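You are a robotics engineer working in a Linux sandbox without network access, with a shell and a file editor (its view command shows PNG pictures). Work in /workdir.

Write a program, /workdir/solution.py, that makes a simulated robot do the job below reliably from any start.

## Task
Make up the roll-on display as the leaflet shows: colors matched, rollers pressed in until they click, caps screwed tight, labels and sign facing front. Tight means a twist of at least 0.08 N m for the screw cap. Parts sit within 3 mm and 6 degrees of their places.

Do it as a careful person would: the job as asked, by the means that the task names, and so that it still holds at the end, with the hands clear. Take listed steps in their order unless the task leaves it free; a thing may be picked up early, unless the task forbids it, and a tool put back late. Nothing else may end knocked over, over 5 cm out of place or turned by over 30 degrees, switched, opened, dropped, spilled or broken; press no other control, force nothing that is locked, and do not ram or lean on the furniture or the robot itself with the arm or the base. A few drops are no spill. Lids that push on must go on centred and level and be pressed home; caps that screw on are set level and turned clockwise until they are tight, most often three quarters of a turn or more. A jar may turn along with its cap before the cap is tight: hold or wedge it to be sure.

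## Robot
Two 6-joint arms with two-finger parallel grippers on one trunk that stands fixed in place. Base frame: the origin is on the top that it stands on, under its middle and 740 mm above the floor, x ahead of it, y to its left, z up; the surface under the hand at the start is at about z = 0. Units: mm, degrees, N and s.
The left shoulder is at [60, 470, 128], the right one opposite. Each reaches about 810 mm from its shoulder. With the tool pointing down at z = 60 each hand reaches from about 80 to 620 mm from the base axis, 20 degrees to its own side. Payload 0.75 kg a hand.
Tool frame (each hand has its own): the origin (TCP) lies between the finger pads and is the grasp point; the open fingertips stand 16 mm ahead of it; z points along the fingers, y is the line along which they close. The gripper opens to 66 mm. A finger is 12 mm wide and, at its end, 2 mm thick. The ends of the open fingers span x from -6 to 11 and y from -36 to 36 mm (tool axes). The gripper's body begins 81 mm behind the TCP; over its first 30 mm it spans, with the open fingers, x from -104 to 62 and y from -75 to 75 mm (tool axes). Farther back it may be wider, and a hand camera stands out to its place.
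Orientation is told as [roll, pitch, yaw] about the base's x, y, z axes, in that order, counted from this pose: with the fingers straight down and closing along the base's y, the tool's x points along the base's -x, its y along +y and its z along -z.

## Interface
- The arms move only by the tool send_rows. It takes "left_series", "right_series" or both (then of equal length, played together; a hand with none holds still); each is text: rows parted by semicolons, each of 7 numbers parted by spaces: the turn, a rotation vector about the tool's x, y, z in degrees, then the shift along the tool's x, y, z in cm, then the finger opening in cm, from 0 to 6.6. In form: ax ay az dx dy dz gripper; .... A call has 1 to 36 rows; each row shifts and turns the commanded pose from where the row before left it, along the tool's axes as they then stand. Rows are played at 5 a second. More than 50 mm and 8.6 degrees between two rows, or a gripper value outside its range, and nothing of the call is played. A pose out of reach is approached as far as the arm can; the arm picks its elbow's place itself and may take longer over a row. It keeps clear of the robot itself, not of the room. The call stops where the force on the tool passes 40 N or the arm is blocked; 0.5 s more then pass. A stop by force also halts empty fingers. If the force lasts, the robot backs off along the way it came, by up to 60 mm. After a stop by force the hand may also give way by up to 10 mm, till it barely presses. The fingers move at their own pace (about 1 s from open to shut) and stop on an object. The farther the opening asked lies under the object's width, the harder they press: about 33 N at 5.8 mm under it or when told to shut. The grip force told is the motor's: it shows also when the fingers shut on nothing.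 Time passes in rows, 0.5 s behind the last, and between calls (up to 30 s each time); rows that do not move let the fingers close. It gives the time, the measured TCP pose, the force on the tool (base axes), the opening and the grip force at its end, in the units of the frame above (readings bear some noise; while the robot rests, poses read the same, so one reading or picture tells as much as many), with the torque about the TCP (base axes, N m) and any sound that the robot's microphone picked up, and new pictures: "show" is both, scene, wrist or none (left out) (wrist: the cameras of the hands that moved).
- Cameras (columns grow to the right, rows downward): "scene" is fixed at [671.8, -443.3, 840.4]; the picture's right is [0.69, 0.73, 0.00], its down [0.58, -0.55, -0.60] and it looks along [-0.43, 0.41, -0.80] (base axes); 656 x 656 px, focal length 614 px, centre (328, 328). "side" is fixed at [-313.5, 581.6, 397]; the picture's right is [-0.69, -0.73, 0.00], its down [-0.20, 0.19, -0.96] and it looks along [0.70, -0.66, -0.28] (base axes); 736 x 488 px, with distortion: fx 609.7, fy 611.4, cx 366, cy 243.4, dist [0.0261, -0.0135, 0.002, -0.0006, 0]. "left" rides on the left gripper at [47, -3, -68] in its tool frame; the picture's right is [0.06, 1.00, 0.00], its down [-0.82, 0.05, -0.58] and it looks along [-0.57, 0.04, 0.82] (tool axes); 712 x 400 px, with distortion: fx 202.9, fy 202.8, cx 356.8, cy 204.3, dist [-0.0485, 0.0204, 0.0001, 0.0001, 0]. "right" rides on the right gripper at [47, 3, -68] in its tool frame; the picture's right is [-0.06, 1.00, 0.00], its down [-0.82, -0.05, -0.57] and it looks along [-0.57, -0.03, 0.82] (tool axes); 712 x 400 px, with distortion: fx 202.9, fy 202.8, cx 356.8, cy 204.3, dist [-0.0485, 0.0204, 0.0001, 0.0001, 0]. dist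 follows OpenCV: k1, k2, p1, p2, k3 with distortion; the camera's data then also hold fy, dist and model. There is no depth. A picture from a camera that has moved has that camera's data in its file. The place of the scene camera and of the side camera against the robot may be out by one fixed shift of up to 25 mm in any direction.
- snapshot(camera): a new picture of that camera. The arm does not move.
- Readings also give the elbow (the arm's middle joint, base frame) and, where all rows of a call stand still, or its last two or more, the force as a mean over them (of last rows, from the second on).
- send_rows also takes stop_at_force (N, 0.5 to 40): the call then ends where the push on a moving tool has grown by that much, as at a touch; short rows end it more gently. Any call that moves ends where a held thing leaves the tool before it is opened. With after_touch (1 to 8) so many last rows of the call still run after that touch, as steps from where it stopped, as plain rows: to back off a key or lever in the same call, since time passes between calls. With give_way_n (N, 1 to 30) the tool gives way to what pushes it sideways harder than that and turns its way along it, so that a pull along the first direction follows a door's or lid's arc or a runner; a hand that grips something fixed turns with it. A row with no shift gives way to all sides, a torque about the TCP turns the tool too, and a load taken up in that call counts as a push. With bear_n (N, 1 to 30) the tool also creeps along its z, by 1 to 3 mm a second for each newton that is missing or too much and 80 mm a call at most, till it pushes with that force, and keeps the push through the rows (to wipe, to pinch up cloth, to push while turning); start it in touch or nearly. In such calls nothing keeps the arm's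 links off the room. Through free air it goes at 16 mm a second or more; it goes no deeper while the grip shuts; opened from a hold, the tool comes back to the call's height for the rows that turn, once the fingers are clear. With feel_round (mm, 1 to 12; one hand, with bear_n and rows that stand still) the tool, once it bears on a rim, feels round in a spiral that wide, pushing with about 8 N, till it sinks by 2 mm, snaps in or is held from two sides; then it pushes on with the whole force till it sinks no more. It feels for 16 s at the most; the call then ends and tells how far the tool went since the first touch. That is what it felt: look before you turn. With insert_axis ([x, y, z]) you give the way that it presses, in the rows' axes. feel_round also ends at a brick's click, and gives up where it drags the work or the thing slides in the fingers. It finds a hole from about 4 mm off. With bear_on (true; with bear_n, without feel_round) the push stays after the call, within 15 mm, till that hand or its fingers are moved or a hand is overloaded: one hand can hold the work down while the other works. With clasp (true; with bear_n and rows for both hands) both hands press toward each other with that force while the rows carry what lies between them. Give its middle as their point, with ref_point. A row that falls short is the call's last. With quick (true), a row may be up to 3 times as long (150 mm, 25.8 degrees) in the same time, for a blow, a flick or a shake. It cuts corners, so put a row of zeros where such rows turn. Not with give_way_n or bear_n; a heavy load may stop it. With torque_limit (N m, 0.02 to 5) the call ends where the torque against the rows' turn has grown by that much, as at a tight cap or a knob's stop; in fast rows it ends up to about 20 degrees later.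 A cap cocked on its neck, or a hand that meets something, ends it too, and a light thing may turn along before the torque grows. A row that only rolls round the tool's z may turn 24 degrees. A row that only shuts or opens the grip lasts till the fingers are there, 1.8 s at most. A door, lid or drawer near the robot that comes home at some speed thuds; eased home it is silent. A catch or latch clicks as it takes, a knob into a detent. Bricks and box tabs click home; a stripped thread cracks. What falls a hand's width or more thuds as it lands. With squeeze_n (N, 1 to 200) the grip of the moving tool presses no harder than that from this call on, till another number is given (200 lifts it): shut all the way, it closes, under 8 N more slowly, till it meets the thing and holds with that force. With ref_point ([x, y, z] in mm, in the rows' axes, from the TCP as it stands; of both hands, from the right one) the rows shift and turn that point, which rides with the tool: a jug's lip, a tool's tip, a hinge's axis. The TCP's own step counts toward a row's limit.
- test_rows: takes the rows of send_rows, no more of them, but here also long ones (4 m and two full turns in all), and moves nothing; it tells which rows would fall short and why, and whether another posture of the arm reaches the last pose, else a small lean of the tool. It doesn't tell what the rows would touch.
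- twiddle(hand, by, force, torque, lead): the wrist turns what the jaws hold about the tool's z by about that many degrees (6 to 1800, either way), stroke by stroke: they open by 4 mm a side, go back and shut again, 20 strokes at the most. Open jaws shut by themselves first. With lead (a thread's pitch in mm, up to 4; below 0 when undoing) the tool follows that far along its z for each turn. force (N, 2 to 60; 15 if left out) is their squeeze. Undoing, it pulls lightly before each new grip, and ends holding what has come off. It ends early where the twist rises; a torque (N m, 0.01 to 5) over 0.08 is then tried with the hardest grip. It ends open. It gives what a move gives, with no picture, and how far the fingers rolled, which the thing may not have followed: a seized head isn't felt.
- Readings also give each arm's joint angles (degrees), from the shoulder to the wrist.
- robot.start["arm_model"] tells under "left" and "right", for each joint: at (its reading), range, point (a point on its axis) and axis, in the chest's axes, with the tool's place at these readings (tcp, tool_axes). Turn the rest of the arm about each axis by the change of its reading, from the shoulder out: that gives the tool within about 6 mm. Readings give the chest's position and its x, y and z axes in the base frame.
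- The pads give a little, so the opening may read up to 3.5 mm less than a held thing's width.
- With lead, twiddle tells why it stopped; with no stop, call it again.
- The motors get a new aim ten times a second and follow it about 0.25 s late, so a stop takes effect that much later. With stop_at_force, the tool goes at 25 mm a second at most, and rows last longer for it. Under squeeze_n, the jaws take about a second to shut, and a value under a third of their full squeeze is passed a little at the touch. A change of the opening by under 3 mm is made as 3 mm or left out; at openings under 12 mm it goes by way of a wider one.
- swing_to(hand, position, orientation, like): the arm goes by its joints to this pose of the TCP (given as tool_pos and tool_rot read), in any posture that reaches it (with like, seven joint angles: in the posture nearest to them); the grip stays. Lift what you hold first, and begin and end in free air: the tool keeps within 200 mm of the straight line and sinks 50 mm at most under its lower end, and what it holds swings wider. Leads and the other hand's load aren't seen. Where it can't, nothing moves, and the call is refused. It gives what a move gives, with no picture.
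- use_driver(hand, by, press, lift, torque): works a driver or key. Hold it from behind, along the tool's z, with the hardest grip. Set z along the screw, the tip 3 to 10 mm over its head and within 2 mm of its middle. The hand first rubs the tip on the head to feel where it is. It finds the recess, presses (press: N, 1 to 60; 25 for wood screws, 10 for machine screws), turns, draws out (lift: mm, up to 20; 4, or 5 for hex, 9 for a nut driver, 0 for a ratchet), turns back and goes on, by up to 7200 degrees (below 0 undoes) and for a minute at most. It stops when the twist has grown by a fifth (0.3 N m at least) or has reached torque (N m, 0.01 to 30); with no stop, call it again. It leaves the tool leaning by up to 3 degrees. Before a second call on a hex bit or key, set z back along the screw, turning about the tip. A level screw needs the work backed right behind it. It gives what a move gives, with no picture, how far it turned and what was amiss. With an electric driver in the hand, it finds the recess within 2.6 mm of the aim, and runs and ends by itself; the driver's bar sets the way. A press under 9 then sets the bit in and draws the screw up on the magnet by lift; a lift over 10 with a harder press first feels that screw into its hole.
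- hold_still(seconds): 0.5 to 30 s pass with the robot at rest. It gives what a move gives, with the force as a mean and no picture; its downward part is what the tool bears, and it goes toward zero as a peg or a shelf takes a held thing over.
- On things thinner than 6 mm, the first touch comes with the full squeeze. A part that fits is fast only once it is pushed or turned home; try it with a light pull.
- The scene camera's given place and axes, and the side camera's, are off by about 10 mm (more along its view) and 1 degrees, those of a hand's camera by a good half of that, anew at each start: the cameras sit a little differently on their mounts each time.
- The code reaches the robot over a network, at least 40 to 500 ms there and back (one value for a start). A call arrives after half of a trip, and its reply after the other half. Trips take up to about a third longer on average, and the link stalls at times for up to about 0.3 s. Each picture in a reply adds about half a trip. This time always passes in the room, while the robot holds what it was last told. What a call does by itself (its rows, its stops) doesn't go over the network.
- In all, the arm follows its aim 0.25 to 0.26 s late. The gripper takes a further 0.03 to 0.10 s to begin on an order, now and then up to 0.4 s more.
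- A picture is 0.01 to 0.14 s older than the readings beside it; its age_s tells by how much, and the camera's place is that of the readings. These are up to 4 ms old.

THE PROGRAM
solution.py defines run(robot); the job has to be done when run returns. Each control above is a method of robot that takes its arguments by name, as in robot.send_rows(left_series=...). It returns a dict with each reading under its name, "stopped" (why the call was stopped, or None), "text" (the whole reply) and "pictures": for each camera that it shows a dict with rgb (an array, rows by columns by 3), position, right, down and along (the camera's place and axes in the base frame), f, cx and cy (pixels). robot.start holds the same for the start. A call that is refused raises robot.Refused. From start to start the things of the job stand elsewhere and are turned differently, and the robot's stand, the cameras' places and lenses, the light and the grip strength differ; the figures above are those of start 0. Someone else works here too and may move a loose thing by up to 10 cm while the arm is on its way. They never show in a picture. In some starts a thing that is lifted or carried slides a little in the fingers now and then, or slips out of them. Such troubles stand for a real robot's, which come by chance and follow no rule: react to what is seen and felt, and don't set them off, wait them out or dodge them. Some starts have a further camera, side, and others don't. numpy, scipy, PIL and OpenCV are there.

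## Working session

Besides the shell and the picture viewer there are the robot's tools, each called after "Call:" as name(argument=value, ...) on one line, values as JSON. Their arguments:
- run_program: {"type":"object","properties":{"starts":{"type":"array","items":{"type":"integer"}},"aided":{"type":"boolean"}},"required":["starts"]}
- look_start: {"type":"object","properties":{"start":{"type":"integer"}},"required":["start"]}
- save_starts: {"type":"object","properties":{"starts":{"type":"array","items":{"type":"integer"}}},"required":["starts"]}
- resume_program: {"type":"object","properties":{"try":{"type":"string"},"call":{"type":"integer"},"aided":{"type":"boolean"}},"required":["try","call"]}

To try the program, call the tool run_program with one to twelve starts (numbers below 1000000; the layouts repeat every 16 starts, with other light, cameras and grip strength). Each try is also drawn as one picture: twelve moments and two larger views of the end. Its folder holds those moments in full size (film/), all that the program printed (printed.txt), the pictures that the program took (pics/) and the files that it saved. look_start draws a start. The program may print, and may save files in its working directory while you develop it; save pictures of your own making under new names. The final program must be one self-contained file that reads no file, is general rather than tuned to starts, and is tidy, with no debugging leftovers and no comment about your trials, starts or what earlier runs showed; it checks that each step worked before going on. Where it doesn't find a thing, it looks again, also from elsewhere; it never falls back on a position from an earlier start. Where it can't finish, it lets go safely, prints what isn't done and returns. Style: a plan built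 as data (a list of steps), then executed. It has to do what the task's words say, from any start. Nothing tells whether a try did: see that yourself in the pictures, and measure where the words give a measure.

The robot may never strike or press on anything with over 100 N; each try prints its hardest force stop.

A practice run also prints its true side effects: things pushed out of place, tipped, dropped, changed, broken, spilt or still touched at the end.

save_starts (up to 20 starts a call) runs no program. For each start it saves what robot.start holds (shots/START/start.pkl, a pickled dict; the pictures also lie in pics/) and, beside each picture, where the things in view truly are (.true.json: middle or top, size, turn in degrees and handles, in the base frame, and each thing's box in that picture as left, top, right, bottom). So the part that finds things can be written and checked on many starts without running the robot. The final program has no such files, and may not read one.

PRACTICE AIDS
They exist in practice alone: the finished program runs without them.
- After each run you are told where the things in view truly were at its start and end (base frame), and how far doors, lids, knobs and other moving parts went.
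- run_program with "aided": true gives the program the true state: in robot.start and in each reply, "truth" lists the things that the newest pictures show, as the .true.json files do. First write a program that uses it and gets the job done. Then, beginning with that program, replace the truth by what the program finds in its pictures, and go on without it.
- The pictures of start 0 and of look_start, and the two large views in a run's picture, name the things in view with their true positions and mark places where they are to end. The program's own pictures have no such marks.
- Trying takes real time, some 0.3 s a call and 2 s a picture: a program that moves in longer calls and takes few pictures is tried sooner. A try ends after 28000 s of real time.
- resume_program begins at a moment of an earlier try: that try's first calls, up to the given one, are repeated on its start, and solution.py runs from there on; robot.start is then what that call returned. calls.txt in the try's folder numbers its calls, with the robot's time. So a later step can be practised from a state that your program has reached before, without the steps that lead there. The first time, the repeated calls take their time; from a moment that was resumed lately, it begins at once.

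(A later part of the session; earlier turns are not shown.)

```bash
cd /workdir && cat src/80_job.py && cat exp/head.py exp/e4.py exp/e5.py
```

```text
# ---------------------------------------------------------------------------- the job

SLOT_FLOOR = 8.0
SIGN_WAYS = np.array([(-1, .3, .75), (0, 1, .8)])  # from the front, and along the slot
PRESS_FORCES = (24, 30)
TWIST_SQUEEZE, TIGHT = 24, .2  # N, and the N m to which a cap is twisted
TWIST_GRIP = tool_pose((0, 0, SHAPES['cap'].height + FINGERTIP - 17))


class Job(Handling):
    """The steps of the job. Each one checks its result, and may be tried again after a Trouble."""

    def pocket(self, color, rack=None):
        return (self.rack if rack is None else rack) @ shift(0, POCKET_Y[color], POCKET_FLOOR)

    @staticmethod
    def hide_load(view, arm):
        for T, half, _ in arm.held.blocks(arm.tool @ arm.grasp):
            view.hide(apply(T, np.array(list(itertools.product((1, -1), repeat=3))) * (half + .5)))

    def rack_in(self, view, point):
        """The rack's pose as a view shows it near a point."""
        seen, count = fit_pose([view], lambda view, T, reach: measure_rack(view, inv(T) @ view.camera, reach + 1),
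                               self.rack, pose(place=point), IN_RACK * [1, 1, .6, .8, .8, .7], (4, 2, 1))
        note('  rack', count, apply(seen @ inv(self.rack), point) - point) #D
        return seen if count > 18 else self.rack

    def neck_offset(self, views, color):
        """How far off its known place some views show the neck of a bottle."""
        def measure(view, T, reach):
            points, *pixels = measure_outline(view, 'plug', color, T @ shift(z=SEATS['plug']), reach)
            return joined(measure_outline(view, 'bottle', color, T, reach),
                          measure_silhouette(view, PLUGGED_NECK if plugged else NECK, T, reach),
                          *[(points + Z * SEATS['plug'], *pixels)] * plugged)

        T, plugged = self.parts['bottle', color].pose, self.parts['plug', color].seated
        seen, count = fit_pose(views, measure, T, T @ shift(z=76), IN_RACK * [1, 1, 1, .4, .4, .7], (4, 2, 1.2, 1))
        note('  neck', count, apply(seen, Z * 76) - apply(T, Z * 76)) #D
        return (apply(seen, Z * 76) - apply(T, Z * 76)) * (count > 15)

    def sink(self, arm, target, rim, inside, lead_in):
        """Lower the held part past a rim till it is inside (heights over the target); gives its aim.

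        Where it rests on the rim, it is lifted and tried a little aside, first along the line of sight.
        """
        ahead = unit((target[:3, 3] - (target @ inv(arm.grasp) @ arm.mount)[:3, 3]) * [1, 1, 0])
        for along, across in ((0, 0), (1, 0), (-1, 0), (0, 1), (0, -1), (2, 0), (-2, 0)):
            aim = pose(place=lead_in * (along * ahead + across * np.cross(Z, ahead))) @ target
            self.steer(arm, shift(z=rim + 4) @ aim)
            for height in np.linspace(rim, inside - 3.5, int((rim - inside) / 4) + 3):
                arm.move(shift(z=height) @ aim @ inv(arm.grasp), 6)
                reached = (arm.tool @ arm.grasp)[2, 3] - target[2, 3]
                note('  sink', round(height, 1), (arm.tool @ arm.grasp)[:3, 3] - target[:3, 3], arm.force) #D
                if reached - height > 5:
                    break
            if reached < inside:
                return aim
            note('  MISSED the hole', arm.held.name) #D
            rim = min(rim, max(reached + 2, 9))
            arm.move(shift(z=max(rim, reached) + 7) @ aim @ inv(arm.grasp), 6)
            self.check_grasp(arm, self.look(arm))
        raise Trouble(f'the {arm.held.name} does not go into its place')

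    # ------------------------------------------------------------------------ bottles

    def stand_bottle(self, color):
        bottle, rim = self.parts['bottle', color], RACK_TOP - POCKET_FLOOR
        arm = self.fetch(bottle, self.pocket(color)).arm
        self.carry(arm, self.pocket(color), rim + 32)
        self.steer(arm, shift(z=rim + 14) @ self.pocket(color), 3, 4)
        view = self.look(arm)
        self.check_grasp(arm, view)
        self.hide_load(view, arm)
        target = self.pocket(color, self.rack_in(view, self.pocket(color)[:3, 3] + Z * rim))
        self.sink(arm, target, rim, rim - 4, 2.0)
        arm.move(shift(z=5) @ target @ inv(arm.grasp), 8)
        self.touch_down(arm, target, 0, 7)
        self.let_go(arm, self.pocket(color))
        self.check_bottle(color)

    def check_bottle(self, color):
        """See from the front that a bottle stands in its pocket and shows its logo."""
        bottle, front = self.parts['bottle', color], self.rack[:3, :3] @ unit(np.array([-1, 0, .9]))
        view = self.look_at(bottle.middle + Z * 10, lambda d: 6 * angle_between(d, front), [bottle])
        seen = self.refit(view, bottle, bottle.pose, IN_RACK * [10, 10, 10, 1, 1, 2])
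        off = None if seen is None else log6(inv(self.pocket(color, self.rack_in(view, bottle.middle))) @ seen)
        note('check bottle', None if off is None else (off[:3] / DEG, off[3:], logo_shares([(view, seen)], color))) #D
        if off is None or norm(off[3:]) > 4.5 or norm(off[:3]) > 6 * DEG:
            bottle.missed = True
            raise Trouble(f'the {bottle.name} does not stand in its pocket')
        if not logo_shares([(view, seen)], color)[0] > .3:
            bottle.views = [view]
            raise Trouble(f'the {bottle.name} does not face front')
        bottle.seated = True

    # ------------------------------------------------------------------------ plugs and caps

    def put_on(self, part, liking, rim, inside, lead_in):
        """Set a plug or a cap loosely on its bottle, whose neck is seen from two places on the way."""
        def first_clear(places):
            for place in places:
                q = arm.ik(pose(place=place) @ tool, arm.ik(tool))
                if not np.isnan(q).any() and arm_clearance(arm, q, arm.opening, self.obstacles(arm)) > 6:
                    break
            return pose(place=place) @ target

        leg = self.fetch(part, self.seat(part), liking)
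        arm, target, tool = leg.arm, leg.target, leg.target @ leg.grip
        eye = ((tool @ arm.mount)[:3, 3] - target[:3, 3]) * [1, 1, 0]
        aside = max(62 - norm(eye), 0)
        side = np.cross(Z, unit(eye)) * 45 * (norm(eye) > 75)
        views = [self.carry(arm, first_clear([side + Z * HOVER, Z * HOVER - side, Z * HOVER]), 0)]
        self.hide_load(views[0], arm)
        self.steer(arm, shift(z=HOVER) @ target, 6, 6)
        self.steer(arm, first_clear([unit(eye) * aside + Z * (rim + 7 + aside / 2), Z * (rim + 7)]), 2.5, 2.5)
        views.append(self.look(arm))
        self.check_grasp(arm, views[1])
        self.hide_load(views[1], arm)
        target = pose(place=self.neck_offset(views, part.color)) @ target
        aim = self.sink(arm, target, rim, inside, lead_in)
        height = self.touch_down(arm, aim, inside - 4, 3)
        note('put on', part.name, round(height, 1)) #D
        self.let_go(arm, self.seat(part) @ shift(z=4 if part.kind == 'cap' else 2))

    def fit_plug(self, color):
        """Set a roller plug in its bottle's neck, take it again from above, and press till it clicks."""
        plug, grips = self.parts['plug', color], GRIPS['plug']
        if plug.missed or not self.on_bottle(plug):
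            self.put_on(plug, np.where(grips.tilts < 0, 1.5, 0), 9, 4.4, 1.8)
        things, steep = self.obstacles(without=[plug]), np.where(grips.depths < 5, np.abs(grips.tilts), 90)[:, None]
        costs = [self.hold_costs(arm, plug, plug.pose, things) + np.where(steep > 30, np.inf, steep / 5) for arm in self.arms]
        leg = min((self.best_leg(arm, plug, plug.pose, cost, plug.pose, cost) for arm, cost in zip(self.arms, costs)),
                  key=lambda leg: leg.cost)
        if not np.isfinite(leg.cost):
            raise Trouble(f'the {plug.name} cannot be pressed from above')
        arm, width = leg.arm, grips.widths[leg.number]
        plug.failed_at.append(leg.source @ leg.grip)
        self.close_in(arm, plug, leg.source, leg.grip, width)
        arm.fingers(0)
        top, clicked = arm.tool[2, 3], False
        for force in PRESS_FORCES * int(abs(arm.opening - width + 1) < 3.5):
            arm.send(np.zeros((14, 6)), bear_n=force, insert_axis=(-arm.tool[2, :3]).tolist())
            note('press', grips.tilts[leg.number], force, round(arm.tool[2, 3] - top, 1), arm.force, arm.heard) #D
            arm.aim, clicked = None, 'snap' in arm.heard or 'click' in arm.heard
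            if clicked:
                break
        arm.follow([arm.q])
        self.withdraw(arm, plug, width)
        if not clicked:
            raise Trouble(f'the {plug.name} did not click')
        plug.pose, plug.seated = self.seat(plug), True

    def twisting_arm(self, cap):
        """The arm that can roll its hand right round a cap with the least lean."""
        def cost(arm):
            T = arm.leaned(cap.pose @ TWIST_GRIP, 6)
            q = joint_angles(arm.shoulder, T) - arm.offsets + np.outer(np.arange(24) * 15 * DEG, np.arange(6) == 5)
            if np.isnan(q).any() or arm_clearance(arm, q, 38, self.obstacles(without=[cap])).min() < 0:
                return np.inf
            return angle_between(T[:3, 2], -Z) + norm(cap.middle - arm.shoulder) / 1e5

        arm = min(self.arms, key=cost)
        if not np.isfinite(cost(arm)):
            raise Trouble(f'the {cap.name} cannot be turned from above')
        return arm

    def twist(self, arm):
        """Turn what the fingers hold clockwise as far as the wrist goes; tells if it came tight."""
        def roll(degrees, count, **options):
            arm.send(np.tile(np.r_[0, 0, degrees * DEG, 0, 0, 0], (count, 1)), **options)
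            arm.aim = None
            return arm.torque @ -arm.tool[:3, 2]

        while arm.q[5] < 135 * DEG:
            torque = roll(8, min(int((150 - arm.q[5] / DEG) / 8), 36), bear_n=4, torque_limit=.15)
            note('twist', round(arm.q[5] / DEG), round(torque, 2), round(arm.tool[2, 3], 1), arm.opening, arm.force) #D
            if abs(arm.opening - 26) > 3.5:
                raise Trouble('the cap is not between the fingers')
            if arm.reply['stopped']:
                torques = [0.0]
                while len(torques) < 9 and max(torques) < TIGHT:
                    torques.append(roll(2.2, 1))
                note('  tighten', np.round(np.array(torques) * 100)) #D
                if max(torques) >= TIGHT or sorted(torques)[-3] > .7 * TIGHT:
                    return True
        return False

    def screw_cap(self, color):
        """Set a cap on its bottle, take it again from above, and screw it tight."""
        cap = self.parts['cap', color]
        if cap.missed or not self.on_bottle(cap):
            self.put_on(cap, np.abs(GRIPS['cap'].tilts) / 60, 30, 8, 1.8)
        arm, tight = self.twisting_arm(cap), False
        q = joint_angles(arm.shoulder, arm.leaned(cap.pose @ TWIST_GRIP, 6)) - arm.offsets
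        grip = TWIST_GRIP @ spin(Z, -155 * DEG - q[5])
        start = arm.leaned(self.close_in(arm, cap, cap.pose, grip, 27, 32) @ grip, 6)
        for _ in range(4):
            arm.fingers(0, TWIST_SQUEEZE)
            tight = self.twist(arm)
            if tight:
                break
            arm.fingers(39)
            arm.follow([np.r_[arm.q[:5], -155 * DEG]])
            arm.settle(start, 1.2, 2.5, PADS[:3, 3], 3)
        self.withdraw(arm, cap, 27)
        if not tight:
            raise Trouble(f'the {cap.name} did not come tight')
        cap.pose, cap.seated = self.seat(cap), True

    # ------------------------------------------------------------------------ the sign

    def watch_sign(self, arm, T, ways):
        """The sign's pose against the rack, as an arm sees it from some directions; None if it isn't there."""
        views = []
        for way in ways:
            view = self.look_at(apply(T, Z * 50), lambda d: 8 * angle_between(d, self.rack[:3, :3] @ way),
                                [self.sign], arm and [arm], (170, 200, 240))
            view.camera = self.rack @ inv(self.rack_in(view, apply(self.rack, (SLOT_X, 0, RACK_TOP)))) @ view.camera
            view.eye = view.camera[:3, 3]
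            views.append(view)
        seen = fit_sign(views, T, SIGN_AT_REST * [5, 1, .5, .6, .6, 3], T @ shift(z=70))
        count = sum(len(measure_sign(view, seen, 1)[0]) for view in views)
        note('watch sign', count, log6(inv(T) @ seen) / ([DEG] * 3 + [1] * 3), logo_contrast(views, seen)); tr(self, 'sign', seen) #D
        return seen if count > 40 else None

    def stand_sign(self):
        goal, rim = self.rack @ shift(SLOT_X, 0, SLOT_FLOOR), RACK_TOP - SLOT_FLOOR
        arm = self.fetch(self.sign, goal).arm
        other = next(other for other in self.arms if other is not arm)
        self.carry(arm, goal, HOVER + 6)
        self.steer(arm, shift(z=rim + 9) @ goal, 1.5, 2)
        seen = self.watch_sign(other, arm.tool @ arm.grasp, SIGN_WAYS * [1, other.side, 1])
        if seen is None:
            raise Trouble('the sign is not seen in the fingers')
        arm.grasp = inv(arm.tool) @ seen
        self.sink(arm, goal, rim, rim - 5, 1.2)
        self.touch_down(arm, goal, rim - 9, 8)
        self.let_go(arm, goal)
        self.park(arm)
        seen = self.watch_sign(other, goal, SIGN_WAYS * [1, other.side, 1])
        self.sign.seated = True


def attempt(job, action, *arguments, tries=6):
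    for _ in range(tries):
        try:
            return action(job, *arguments)
        except Trouble as trouble:
            note('TROUBLE', trouble) #D
            for _ in range(3):
                try:
                    job.recover()
                    break
                except Trouble as again:
                    note('TROUBLE in recovery', again) #D
    raise Trouble('too many tries')
import sys, pickle, time, copy, traceback, os
np.set_printoptions(precision=1,suppress=True,linewidth=200)
OUT=open('out.txt','w'); LOG=open('log.txt','w'); T0=time.time()
def P(*a): print(*a,file=OUT,flush=True)
note=P
class Count:
    def __init__(s,robot,n=0): s.r=robot; s.start=robot.start; s.Refused=robot.Refused; s.n=n
    def __getattr__(s,name):
        def call(**k):
            s.n+=1; r=getattr(s.r,name)(**k)
            extra={x:r[x] for x in r if x not in s.start and x not in ('stopped','text','pictures','truth') and 'mean force' not in x and 'joints allow' not in x and 'stops so far' not in x and r[x]}
            s.last=r
            if 'click' in r['text'] or 'thud' in r['text']: P('   TEXT',[l for l in r['text'].splitlines() if 'click' in l or 'thud' in l])
            if extra or r['stopped']: P('   !',s.n,name,extra,r['stopped'])
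            h=k.get('hand') or ('left' if 'left_series' in k else 'right')
            print(s.n,name,h,r['time'],'rows',k.get(h+'_series','').count(';')+1,r[h+'_tool_pos'],r[h+'_tool_rot'],'F',r[h+'_force'],'o',r[h+'_opening'],r[h+'_finger_force'],file=LOG,flush=True)
            return r
        return call
def vdict(v): return dict(arm=v.arm.name,q=v.q,opening=v.opening,rgb=v.rgb,f=v.focal[0],fy=v.focal[1],cx=v.centre[0]+.5,cy=v.centre[1]+.5,dist=v.distortion,tag=getattr(v,'tag',None),held=getattr(v,'held',None))
VIEWS=[]; _look=Arm.look
def look2(a):
    v=_look(a); v.tag=a.robot.n; v.held=a.held and (a.held.kind,a.held.color,a.grasp); VIEWS.append(vdict(v)); P('   pic',len(VIEWS)-1,'call',a.robot.n); return v
Arm.look=look2
def dump(job):
    pickle.dump(dict(rack=job.rack,arms={a.name:(a.mount,a.offsets) for a in job.arms},views=VIEWS,extra={k:p.pose for k,p in job.parts.items()}),open('data.pkl','wb'))
def save_state(job,tag):
    d=dict(n=job.robot.n,job={k:v for k,v in job.__dict__.items() if k not in('robot','arms','parts','sign')},
      arms=[{k:v for k,v in a.__dict__.items() if k not in('robot','reply','held')}|dict(held=a.held and a.held.name) for a in job.arms],
      parts=[{k:v for k,v in p.__dict__.items() if k!='views'} for p in job.everything()])
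    pickle.dump(d,open(f'state_{job.robot.n}.pkl','wb')); P('=====',tag,'call',job.robot.n,'wall',round(time.time()-T0))
def load_state(robot,fn):
    d=pickle.load(open(fn,'rb')); job=Job(Count(robot,d['n'])); job.__dict__.update(d['job'])
    for p,x in zip(job.everything(),d['parts']): p.__dict__.update(x)
    for a,x in zip(job.arms,d['arms']):
        a.__dict__.update(x); a.held=next((p for p in job.everything() if p.name==x['held']),None); a.read(robot.start)
    return job
def near_truth(job,p,kind):
    t=job.robot.last.get('truth') or []
    t=t['things'] if isinstance(t,dict) else t
    t=[x for x in t if kind in x['name']]
    return min(t,key=lambda x:norm(np.subtract(x['centre'],p))) if t else None
def tr(job,kind,T):
    m=middle_of(kind,T) if kind in SHAPES else apply(T,Z*70); t=near_truth(job,m,kind)
    if t: P('   TRUE',kind,'est',m,'true',t['centre'],'tilt',t.get('tilt'),'yaw',t.get('yaw'))
def run(robot):
    job=Job(Count(robot))
    try:
        job.set_up(); save_state(job,'setup')
        for name,f in (('bottle',Job.stand_bottle),('plug',Job.fit_plug),('cap',Job.screw_cap)):
            for c in range(6):
                try: attempt(job,f,c,tries=3)
                except Trouble as t: P('FAILED',name,c)
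                save_state(job,f'{name}{c}')
    except Exception: P(traceback.format_exc())
    dump(job)
def run(robot):
    job=Job(Count(robot))
    try:
        job.set_up(); save_state(job,'setup')
        try: job.stand_sign()
        except Trouble as t: P('FAILED',t)
    except Exception: P(traceback.format_exc())
    dump(job)
```

```bash
cd /workdir && cat src/70_handling.py
```

```text
# ---------------------------------------------------------------------------- grasps and transfers

SPINS = spin(Z, np.arange(24) * 15 * DEG)
PADS = shift(PAD_X, 0, FINGERTIP - 6)
HOVER = 42.0


class Grips:
    """The ways to hold a part: tool poses in its frame, with tilts, widths and costs.

    A place gives the pads' contact (x, z) on the part, its depth behind the fingertips, and a cost.
    Where a length is given, the part may also be pinched by its ends.
    """

    def __init__(self, width, tilts, places, spins=range(24), length=None):
        rows = [(shift(x, 0, z) @ tool_pose((0, 0, 0), 0, tilt * DEG) @ shift(-PAD_X, 0, depth - FINGERTIP),
                 tilt, depth, width, cost) for x, z, depth, cost in places for tilt in tilts]
        rows += [(shift(z=length / 2) @ spin(X, side * np.pi / 2) @ pose(FINGERS_DOWN)
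                  @ shift(-PAD_X, 0, 6 - FINGERTIP), 90, 6, length, 4) for side in (1, -1) if length]
        self.poses, self.tilts, self.depths, self.widths, self.costs = map(np.array, zip(*rows))
        self.spins = np.isin(np.arange(24), spins)


GRIPS = {'bottle': Grips(30, (-105, -90, -75, *range(0, 121, 15)), ((0, 38, 7, 0), (0, 51, 6, .8)), (0, 6, 12, 18)),
         'plug': Grips(17.5, range(-110, 121, 10), ((0, 17, 6.5, 0), (0, 17, 4, 1.5)), length=27),
         'cap': Grips(27, range(-110, 121, 10), ((0, 22, 9, 0), (0, 22, 5, 1.5)), length=34),
         'sign': Grips(6, range(0, 61, 10), ((0, 122, 6, 0), (-15, 122, 6, .3), (-30, 122, 6, 1)), (6, 18))}


class Leg:
    """One carry: the arm, the grip's number and pose in the part's frame, and the part's two poses."""

    def __init__(self, cost, arm, number, grip, source, target):
        self.cost, self.arm, self.number, self.grip = cost, arm, number, grip
        self.source, self.target = source, target


class Handling(Workplace):
    """Examines, picks up, carries and sets down any part."""

    def hold_costs(self, arm, part, T, things, hover=HOVER):
        """Cost of holding a part at a pose, for each grip and spin; infinite where it can't be done."""
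        grips = GRIPS[part.kind]
        tools = T @ SPINS @ grips.poses[:, None]
        costs = np.full(tools.shape[:2], np.inf)
        for width in set(grips.widths):
            good = (grips.spins & (grips.widths == width)[:, None] & (tools[..., 2, 2] < .2)
                    & (np.abs(tools[..., 2, 1]) < .3))
            q = arm.ik(tools[good])
            q = np.stack([q] + [arm.ik(shift(z=h) @ tools[good], q) for h in (hover / 3, hover)], 1)
            good[good] = reached = ~np.isnan(q).any((1, 2))
            q, own = q[reached], tools[good]
            gaps = arm_clearance(arm, q, width + 6.5, things[1:]).min(1)
            above_table = clearance(carried(own, hand_balls(width + 6.5)), things[:1])
            costs[good] = (posture_cost(q).max(1) + 2 * np.abs(q[:, 0] - q[:, 2]).max(1) ** 2
                           + 3 * np.abs(own[:, 2, 1]) + .8 * angle_between(own[:, :3, 2], -Z) ** 2
                           + sum(3 * ((own[:, :3, :3] * F[:3, :3]).sum((1, 2)) > 2.85) for F in part.failed_at)
                           + np.where((gaps < .8) | (above_table < 0), np.inf, 6 / (np.maximum(gaps, 0) + 1))
                           + np.maximum(4 - base_gap(arm, own) / 4, 0) ** 2 / 3)
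        return costs

    @staticmethod
    def best_leg(arm, part, source, source_costs, target, target_costs):
        """The cheapest grip for both ends; a round part may be spun on the way."""
        grips = GRIPS[part.kind]
        if not grips.spins.all():
            total = source_costs + target_costs + grips.costs[:, None]
            g, s = np.unravel_index(total.argmin(), total.shape)
            return Leg(total[g, s], arm, g, SPINS[s] @ grips.poses[g], source, target)
        total = source_costs.min(1) + target_costs.min(1) + grips.costs
        g = total.argmin()
        return Leg(total[g], arm, g, grips.poses[g],
                   source @ SPINS[source_costs[g].argmin()], target @ SPINS[target_costs[g].argmin()])

    def free_spots(self, part, things):
        """Free places on the table, those in easy reach of both arms first."""
        spots = level_grid(np.arange(100, 420, 20.0), np.arange(-400, 401, 20.0), 0).reshape(-1, 3)
        room = clearance(np.c_[spots + Z * 12, np.zeros(len(spots))][:, None], things[1:])
        costs = 40 / np.maximum(room, 1) + np.abs(spots[:, 1]) / 90 + norm(spots - part.middle) / 600 + 150 / spots[:, 0]
        off_row, chosen = (np.abs(apply(inv(self.rack), spots)[:, :2]) > (100, 250)).any(1), []
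        for k in np.argsort(costs):
            if room[k] > 32 and off_row[k] and all(norm(spots[k] - other) > 45 for other in chosen):
                chosen.append(spots[k])
        return chosen

    def lift_for(self, part, T):
        """How high a part must rise to come clear of what it stands in."""
        return HOVER + 16 * (self.ground(T[:3, 3]) == POCKET_FLOOR and T[2, 3] < RACK_TOP)

    def can_carry(self, part, leg, things):
        ends = [leg.arm.ik(shift(z=self.lift_for(part, T)) @ T @ leg.grip) for T in (leg.source, leg.target)]
        with contextlib.suppress(NoWay):
            return not np.isnan(ends).any() and self.carrying_route(
                leg.arm, *ends, part, inv(leg.grip), GRIPS[part.kind].widths[leg.number], things)

    def plan_transfer(self, part, goal, liking=0.0, away_from=None, without=()):
        """The first leg of the best way to the goal, and whether it is the only one.

        liking holds an extra cost at the goal for each grip. Without a goal, any free spot will do
        that isn't near the place to keep away from.
        """
        things = self.obstacles(without=[part, *without])
        first = {arm: self.hold_costs(arm, part, part.pose, things, self.lift_for(part, part.pose))
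                 for arm in self.arms}
        if not any(np.isfinite(costs).any() for costs in first.values()):
            raise NoWay(f'no grip on the {part.name} was found')
        best, direct = (np.inf, None), False
        if goal is not None:
            last = {arm: self.hold_costs(arm, part, goal, things, self.lift_for(part, goal)) + np.reshape(liking, (-1, 1))
                    for arm in self.arms}
            trial = {arm: costs.copy() for arm, costs in last.items()}
            for _ in range(8):
                leg = min((self.best_leg(arm, part, part.pose, first[arm], goal, trial[arm]) for arm in self.arms),
                          key=lambda leg: leg.cost)
                if np.isfinite(leg.cost) and self.can_carry(part, leg, things):
                    best, direct = (leg.cost, leg), True
                    break
                trial[leg.arm][leg.number] = np.inf
        ways = {'bottle': [(h, way) for h in range(0, 360, 30) for way in {False, is_lying(part.pose)}], 'sign': [],
                'plug': [(h, True) for h in range(0, 360, 30)],
                'cap': [(0, False)] + [(h, True) for h in range(0, 360, 30)]}[part.kind]
        spots = [spot for spot in self.free_spots(part, things) if away_from is None or norm(spot - away_from) > 150]
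        for count, spot in enumerate(spots[:14]):
            if best[0] < 6 + .7 * count:
                break
            for heading, lying in ways:
                rest = resting(part.kind, *spot[:2], heading * DEG, lying)
                there = {arm: self.hold_costs(arm, part, rest, things) for arm in self.arms}
                leg = min((self.best_leg(arm, part, part.pose, first[arm], rest, there[arm]) for arm in self.arms),
                          key=lambda leg: leg.cost)
                onward = 0 if goal is None else min(
                    self.best_leg(arm, part, rest, there[arm], goal, last[arm]).cost for arm in self.arms)
                cost = 3 + leg.cost + onward + lying * {'cap': 1, 'bottle': 12}.get(part.kind, 0)
                if cost < best[0] and self.can_carry(part, leg, things):
                    best, direct = (cost, leg), False
        if not np.isfinite(best[0]):
            raise NoWay(f'no way to carry the {part.name} was found')
        leg = best[1]
        note('plan', part.name, leg.arm.name, 'direct' if direct else 'relay', round(best[0], 2), 'grip', leg.number, 'tilts', [round(np.degrees(np.arctan2(-(T @ leg.grip)[2, 0], -(T @ leg.grip)[2, 2]))) for T in (leg.source, leg.target)], leg.target[:3, 3]) #D
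        return leg, direct

    # ------------------------------------------------------------------------ examining

    def locate(self, part):
        """Find a part's exact pose in a close picture."""
        for _ in range(4):
            if part.pose is None:
                part.missed = True
            if any(other.missed for other in self.parts.values()):
                self.find_missed()
            if part.pose is None:
                raise Trouble(f'the {part.name} is not to be found')
            slant = 35 * DEG if part.kind == 'bottle' and not is_lying(part.pose) else 0
            view = self.look_at(part.middle, lambda d: 2 * np.abs(angle_between(d, Z) - slant), [part])
            found = sorted(self.search_seat([view], part) + search_part(
                [view], part.kind, part.color, self.ground,
                lambda place: norm((place - part.middle)[:2]) < 40 and self.may_lie(part, place), CLOSE_UP),
                key=lambda option: -option[0])
            note('locate', part.name, [(round(s, 2), middle_of(part.kind, T).round(1), is_lying(T)) for s, T in found[:2]]) #D
            part.missed = not found or found[0][0] < .5
            if not part.missed:
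                same = norm(middle_of(part.kind, found[0][1]) - part.middle) < 10
                part.pose, part.views = found[0][1], [view] + part.views[:6] * int(same)
                return
        raise Trouble(f'the {part.name} is not where it seemed to be')

    def locate_sign(self):
        """Find the sign's exact pose, in its holder or in the rack, from two sides of its front."""
        sign = self.sign
        for attempt in range(3):
            if sign.pose is not None:
                views = [self.look_at(apply(sign.pose, Z * 85), lambda d: 5 * angle_between(d, sign.pose[:3, :3] @ way),
                                      [sign], distances=(170, 210)) for way in ((-1, .6, .7), (-1, -.3, .7))]
                seen = search_sign(views, sign.pose)
                note('sign', None if seen is None else log6(inv(sign.pose) @ seen) / ([DEG] * 3 + [1] * 3)) #D
                if seen is not None:
                    sign.pose, sign.missed = seen, False
                    return True
            if attempt == 0 and sign.pose is not None:
                sign.pose = sign.pose @ spin(Z, np.pi)
            else:
                self.find_sign([view for arm in self.arms for view in self.survey(arm, SURVEY + SECOND_SURVEY, self.look)])
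        raise Trouble('the sign is not to be found')

    def examine(self, part):
        """Locate a part and look round it till its top is known; tells whether its front is known too."""
        if part.kind == 'sign':
            return self.locate_sign()
        self.locate(part)
        kind, color, eyes = part.kind, part.color, []
        for _ in range(6):
            aligned = [(view, fit_part([view], kind, color, part.pose, CLOSE_UP)[0]) for view in part.views]
            evidence = np.inf
            if is_lying(part.pose):
                evidence = end_evidence(aligned, kind, color)
                note('end', round(evidence, 2)) #D
            if evidence < -1:
                part.pose = fit_part(part.views[:1], kind, color, turned_round(kind, part.pose), CLOSE_UP)[0]
                if kind == 'bottle':
                    continue
            if abs(evidence) <= 1:
                wanted = np.array([Z, Z] if kind == 'bottle' else [part.pose[:3, 2], -part.pose[:3, 2]])
            elif kind != 'bottle':
                return True
            else:
                shares = logo_shares(aligned, color)
                note('logo', shares) #D
                unseen = np.isnan(shares)
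                if np.nan_to_num(shares).max() > .35 or unseen.sum() == 1:
                    part.pose = part.pose @ Bottle.sides[np.where(unseen, .35, shares).argmax()]
                    return True
                if is_lying(part.pose):
                    return False
                wanted = -(part.pose @ Bottle.sides)[unseen | ~unseen.any(), :3, 0]
            view = self.look_at(part.middle, lambda d: -5 * np.clip(d @ wanted.T, 0, .65).sum(1)
                                + sum(4 * (angle_between(d, eye) < 25 * DEG) for eye in eyes), [part])
            eyes.append(view.eye - part.middle)
            part.views.append(view)
        raise Trouble(f'it is not clear which way the {part.name} faces')

    @staticmethod
    def refit(view, part, T, spread, frame=None, least=.35):
        """A part's pose fitted near T, or None where the view doesn't show it there."""
        if part.kind == 'sign':
            return fit_sign([view], T, spread, T @ shift(z=100) if frame is None else frame)
        T, count = fit_part([view], part.kind, part.color, T, spread, frame)
        score = agreement([view], part.kind, part.color, T)
        note('  refit', part.name, count, round(score, 2)) #D
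        return T if count >= 12 and score > least else None

    # ------------------------------------------------------------------------ picking

    def widest_opening(self, arm, part, T, width):
        q = arm.ik(pose(place=np.outer((0, HOVER / 3, HOVER), Z)) @ T, arm.q)
        q, things = q[~np.isnan(q).any(1)], self.obstacles(arm, [part])[1:]
        extras = np.array([20, 16, 12, 9, 6.5, 5])
        gaps = [arm_clearance(arm, q, width + extra, things).min(initial=6) for extra in extras]
        return width + extras[np.minimum(gaps, extras / 2).argmax()]

    def close_in(self, arm, part, source, grip, width, hover=HOVER):
        """Bring the open fingers round a part, looking at it on the way down; gives its pose."""
        self.make_room(arm)
        self.travel(arm, self.reach(arm, arm.leaned(shift(z=hover) @ source @ grip, 12), arm.ik(source @ grip)))
        arm.fingers(self.widest_opening(arm, part, source @ grip, width))
        for height in (hover, 20):
            arm.settle(arm.leaned(shift(z=height) @ source @ grip, 12), 1.5, 2.5)
            view = self.look(arm)
            seen = self.refit(view, part, source, CLOSE_UP)
            if seen is None or norm(seen[:3, 3] - source[:3, 3]) > 12:
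                part.missed = True
                raise Trouble(f'the {part.name} has left its place')
            if any(other.missed and norm(other.middle - part.middle) < 260 for other in self.lying_about()):
                raise Trouble('something nearby has been moved')
            if height == hover and part.kind != 'sign' and is_lying(seen):
                evidence = end_evidence([(view, seen)], part.kind, part.color)
                note('  hover end', round(evidence, 1)) #D
                if evidence < -1.3:
                    part.views = [view]
                    raise Trouble(f'the {part.name} lies the other way round')
            note('  hover', log6(seen @ inv(source))[:3] / DEG, seen[:3, 3] - source[:3, 3]) #D
            part.pose = source = seen
        goal = arm.leaned(source @ grip, 6)
        arm.settle(arm.leaned(shift(z=14) @ goal, 6), 1.0, 2.5, PADS[:3, 3])
        arm.move(goal, 10)
        arm.settle(goal, 1.2, 1.2, PADS[:3, 3], 3)
        note('  at', log6(inv(goal) @ arm.tool)[:3] / DEG, (arm.tool @ PADS - goal @ PADS)[:3, 3], arm.tool[2, 3]) #D
        return source

    def pick(self, part, leg):
        """Take a part as planned and lift it."""
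        arm, width = leg.arm, GRIPS[part.kind].widths[leg.number]
        part.failed_at.append(leg.source @ leg.grip)
        source = self.close_in(arm, part, leg.source, leg.grip, width)
        arm.fingers(0)
        note('  shut', arm.opening, arm.reply[arm.name + '_finger_force']) #D
        off = log6(inv(arm.tool @ PADS) @ source @ leg.grip @ PADS) * [0, 1, 0, 1, 0, 1]
        arm.held, arm.source, arm.width = part, source, width
        arm.grasp = PADS @ exp6(off) @ inv(PADS) @ inv(leg.grip)
        part.seated, part.views = False, []
        if abs(arm.opening - width + 1) > 3.5:
            self.let_go(arm, source)
            raise Trouble(f'the grip on the {part.name} is not right')
        part.failed_at.pop()
        arm.move(arm.leaned(shift(z=self.lift_for(part, source)) @ source @ leg.grip, 12), 12)
        self.check_grasp(arm, self.look(arm))

    def check_grasp(self, arm, view):
        """Measure how the part lies in the fingers now; it may have slid or turned."""
        part, T, pads = arm.held, arm.tool @ arm.grasp, arm.tool @ PADS
        if arm.opening < arm.width / 3:
            raise Trouble(f'the {part.name} slipped out of the fingers')
        seen = T if part.kind == 'sign' else self.fit_in_hand(view, part, T, pads)
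        change = log6(inv(pads) @ seen @ inv(T) @ pads) #D
        note('  in hand', change[:3] / DEG, change[3:], arm.opening) #D
        arm.grasp = inv(arm.tool) @ seen
        if abs(arm.opening - arm.width + 1) > 4:
            raise Trouble(f'the {part.name} slid in the fingers')

    @staticmethod
    def fit_in_hand(view, part, T, pads):
        """A held part's pose: near T, or wherever it has slid or turned to between the pads."""
        def measure(view, now, reach):
            return joined(measure_outline(view, kind, color, now, reach),
                          *[measure_silhouette(view, SHAPES[kind], now, min(reach, 3))] * (kind in SEATS))

        def score(now):
            return max(overlap(shown, kind, color, now)[0] for shown in views)

        kind, color, half = part.kind, part.color, SHAPES[part.kind].height / 2
        views = [view, view.shaded(pads[:3, 3], color)] if kind in SEATS else [view]
        eye = apply(inv(pads), view.eye)
        seen = fit_pose([view], measure, T, pads @ spin(Y, np.arctan(eye[0] / eye[2])), IN_HAND)[0]
        note('  held', [round(overlap(shown, kind, color, seen)[0], 2) for shown in views], len(measure(view, seen, 1)[0])) #D
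        if score(seen) > .72 and norm(seen[:3, 3] - T[:3, 3]) < 2.5:
            return seen
        options = [(score(seen) + .02, seen)]
        for turn in np.arange(-60, 61, 15) * DEG:
            moves = [pads @ exp6(np.array([0, turn, 0, x * half, 0, z * half])) @ inv(pads) @ T
                     for x in np.linspace(-.8, .8, 9) for z in np.linspace(-.4, 1.1, 11)]
            seen, count = fit_pose([view], measure, max(moves, key=score), pads, SLIPPED, (8, 4, 2, 1, 1))
            if count >= 12 and clearance(np.r_[pads[:3, 3], 0][None], part.blocks(seen)) < 3:
                options.append((score(seen) - .25 * angle_between(seen[:3, 2], T[:3, 2]), seen))
        best, seen = max(options, key=lambda option: option[0])
        note('  SLID', round(best, 2)) #D
        if best < .45:
            raise Trouble(f'the {part.name} is not seen in the fingers')
        return seen

    # ------------------------------------------------------------------------ placing

    @staticmethod
    def reach(arm, T, near=None):
        q = arm.ik(T, None if near is None or np.isnan(near).any() else near)
        if np.isnan(q).any():
            raise NoWay(f'the {arm.name} arm cannot reach the place')
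        return q

    def carry(self, arm, target, height):
        """Bring the held part over its target, and look how it lies in the fingers."""
        tool = target @ inv(arm.grasp)
        self.travel(arm, self.reach(arm, arm.leaned(shift(z=height) @ tool, 12), arm.ik(tool)))
        view = self.look(arm)
        self.check_grasp(arm, view)
        return view

    @staticmethod
    def steer(arm, target, across=.7, along=1.5):
        """Bring the held part to a pose, minding its foot."""
        arm.settle(target @ inv(arm.grasp), across, along, arm.grasp[:3, 3])

    def withdraw(self, arm, part, width):
        """Open the fingers a little and lift the hand off."""
        tool = arm.tool
        arm.fingers(max(self.widest_opening(arm, part, tool, width), arm.opening + 6))
        arm.move(arm.leaned(shift(z=20) @ tool, 12), 8)
        arm.move(arm.leaned(shift(z=HOVER) @ tool, 12), 12)

    def let_go(self, arm, T):
        part, arm.held = arm.held, None
        part.pose = T
        self.withdraw(arm, part, arm.width)

    @staticmethod
    def touch_down(arm, target, above, below):
        """Lower the held part in small steps till it rests on something; gives its height over the target."""
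        start = arm.force[2]
        for height in np.arange(above, -below - .1, -2.5):
            arm.move(shift(z=height) @ target @ inv(arm.grasp), 6)
            reached = (arm.tool @ arm.grasp)[2, 3] - target[2, 3]
            note('  touch', height, (arm.tool @ arm.grasp)[:3, 3] - target[:3, 3], arm.force) #D
            if reached - height > 3 or arm.force[2] - start > 9:
                arm.follow([arm.q])
                break
        return reached

    def set_down(self, arm, target, above=3):
        """Lower the held part on to a level place, from some height on gently, and let go."""
        self.steer(arm, shift(z=above + 6) @ target, 2.5, 2.5)
        self.touch_down(arm, target, above, 7)
        self.let_go(arm, target)

    def relay(self, part, leg):
        self.pick(part, leg)
        self.carry(leg.arm, leg.target, HOVER)
        self.set_down(leg.arm, leg.target)

    def move_aside(self, part, away_from):
        self.examine(part)
        self.relay(part, self.plan_transfer(part, None, away_from=away_from)[0])

    def unblock(self, part, goal):
        """Move away a loose neighbor that is in the way of taking a part."""
        near = sorted((other for other in self.lying_about() if other is not part and other.kind in SHAPES
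                       and not other.seated and not self.on_bottle(other) and norm(other.middle - part.middle) < 170),
                      key=lambda other: norm(other.middle - part.middle))
        for other, gone in [(other, [other]) for other in near] + [(other, near) for other in near]:
            try:
                self.plan_transfer(part, goal, without=gone)
                return self.move_aside(other, part.middle)
            except NoWay:
                continue
        raise Trouble(f'the {part.name} cannot be taken where it lies')

    def fetch(self, part, goal, liking=0.0):
        """Take a part so that it can be set at the goal, by way of a free spot if need be."""
        for _ in range(6):
            wanted = goal if self.examine(part) else None
            try:
                leg, direct = self.plan_transfer(part, wanted, liking)
            except NoWay:
                self.unblock(part, wanted)
                continue
            if direct:
                self.pick(part, leg)
                return leg
            self.relay(part, leg)
        raise Trouble(f'the {part.name} could not be brought near its place')

    # ------------------------------------------------------------------------ after a trouble

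    def put_aside(self, arm):
        """Set down whatever an arm holds, in the grip as it is, on a free spot."""
        part = arm.held
        try:
            self.check_grasp(arm, self.look(arm))
        except Trouble:
            self.note_losses()
        if arm.held:
            part.pose, things, options = arm.tool @ arm.grasp, self.obstacles(arm), []
            rests = [arm.source] + [resting(part.kind, *spot[:2], heading * DEG, lying)
                                    for spot in (self.free_spots(part, things) if part.kind in SHAPES else ())
                                    for heading in range(0, 360, 30) for lying in (False, True)]
            for rest in rests:
                targets = rest @ SPINS[::{'bottle': 6, 'sign': 24}.get(part.kind, 1)]
                tools = targets @ inv(arm.grasp)
                q = np.stack([arm.ik(shift(z=height) @ tools) for height in (1.5, HOVER)], 1)
                for k in np.flatnonzero(~np.isnan(q).any((1, 2)) & (tools[:, 2, 2] < .2) & (np.abs(tools[:, 2, 1]) < .3)):
                    if arm_clearance(arm, q[k], arm.opening + 7, things).min() > 0:
                        unsteady = is_lying(rest) != (part.kind == 'plug')
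                        options.append((posture_cost(q[k, 0]) + norm(rest[:3, 3] - part.middle) / 100 + 6 * unsteady, targets[k]))
            if not options:
                raise Trouble(f'there is no place to put the {part.name} down')
            target = min(options, key=lambda option: option[0])[1]
            self.travel(arm, self.reach(arm, arm.leaned(shift(z=self.lift_for(part, target)) @ target @ inv(arm.grasp), 12)))
            self.set_down(arm, target, 20)

    def note_losses(self):
        for arm in self.arms:
            part = arm.held
            if part and arm.opening < arm.width / 3:
                part.pose, part.missed, arm.held = arm.tool @ arm.grasp, True, None

    def recover(self):
        """After a trouble: both hands empty and well above the table."""
        for arm in self.arms:
            arm.read(self.robot.hold_still(seconds=.5))
        self.note_losses()
        for arm in self.arms:
            if not arm.held and arm.opening > 3 and arm.grip < arm.opening - 1:
                arm.fingers(arm.opening + 8)
            low = (arm.tool @ arm.grasp if arm.held else arm.tool)[2, 3]
            wanted = 45 + (self.ground(arm.tool[:3, 3]) if arm.held and self.calibrated else 60)
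            if self.calibrated and abs(apply(inv(self.rack), arm.tool[:3, 3])[0]) < 30:
                wanted = max(wanted, 115 if arm.held else 140)
            if low < wanted:
                arm.move(arm.leaned(shift(z=wanted - low) @ arm.tool, 12), 10)
            if arm.held:
                self.put_aside(arm)
```

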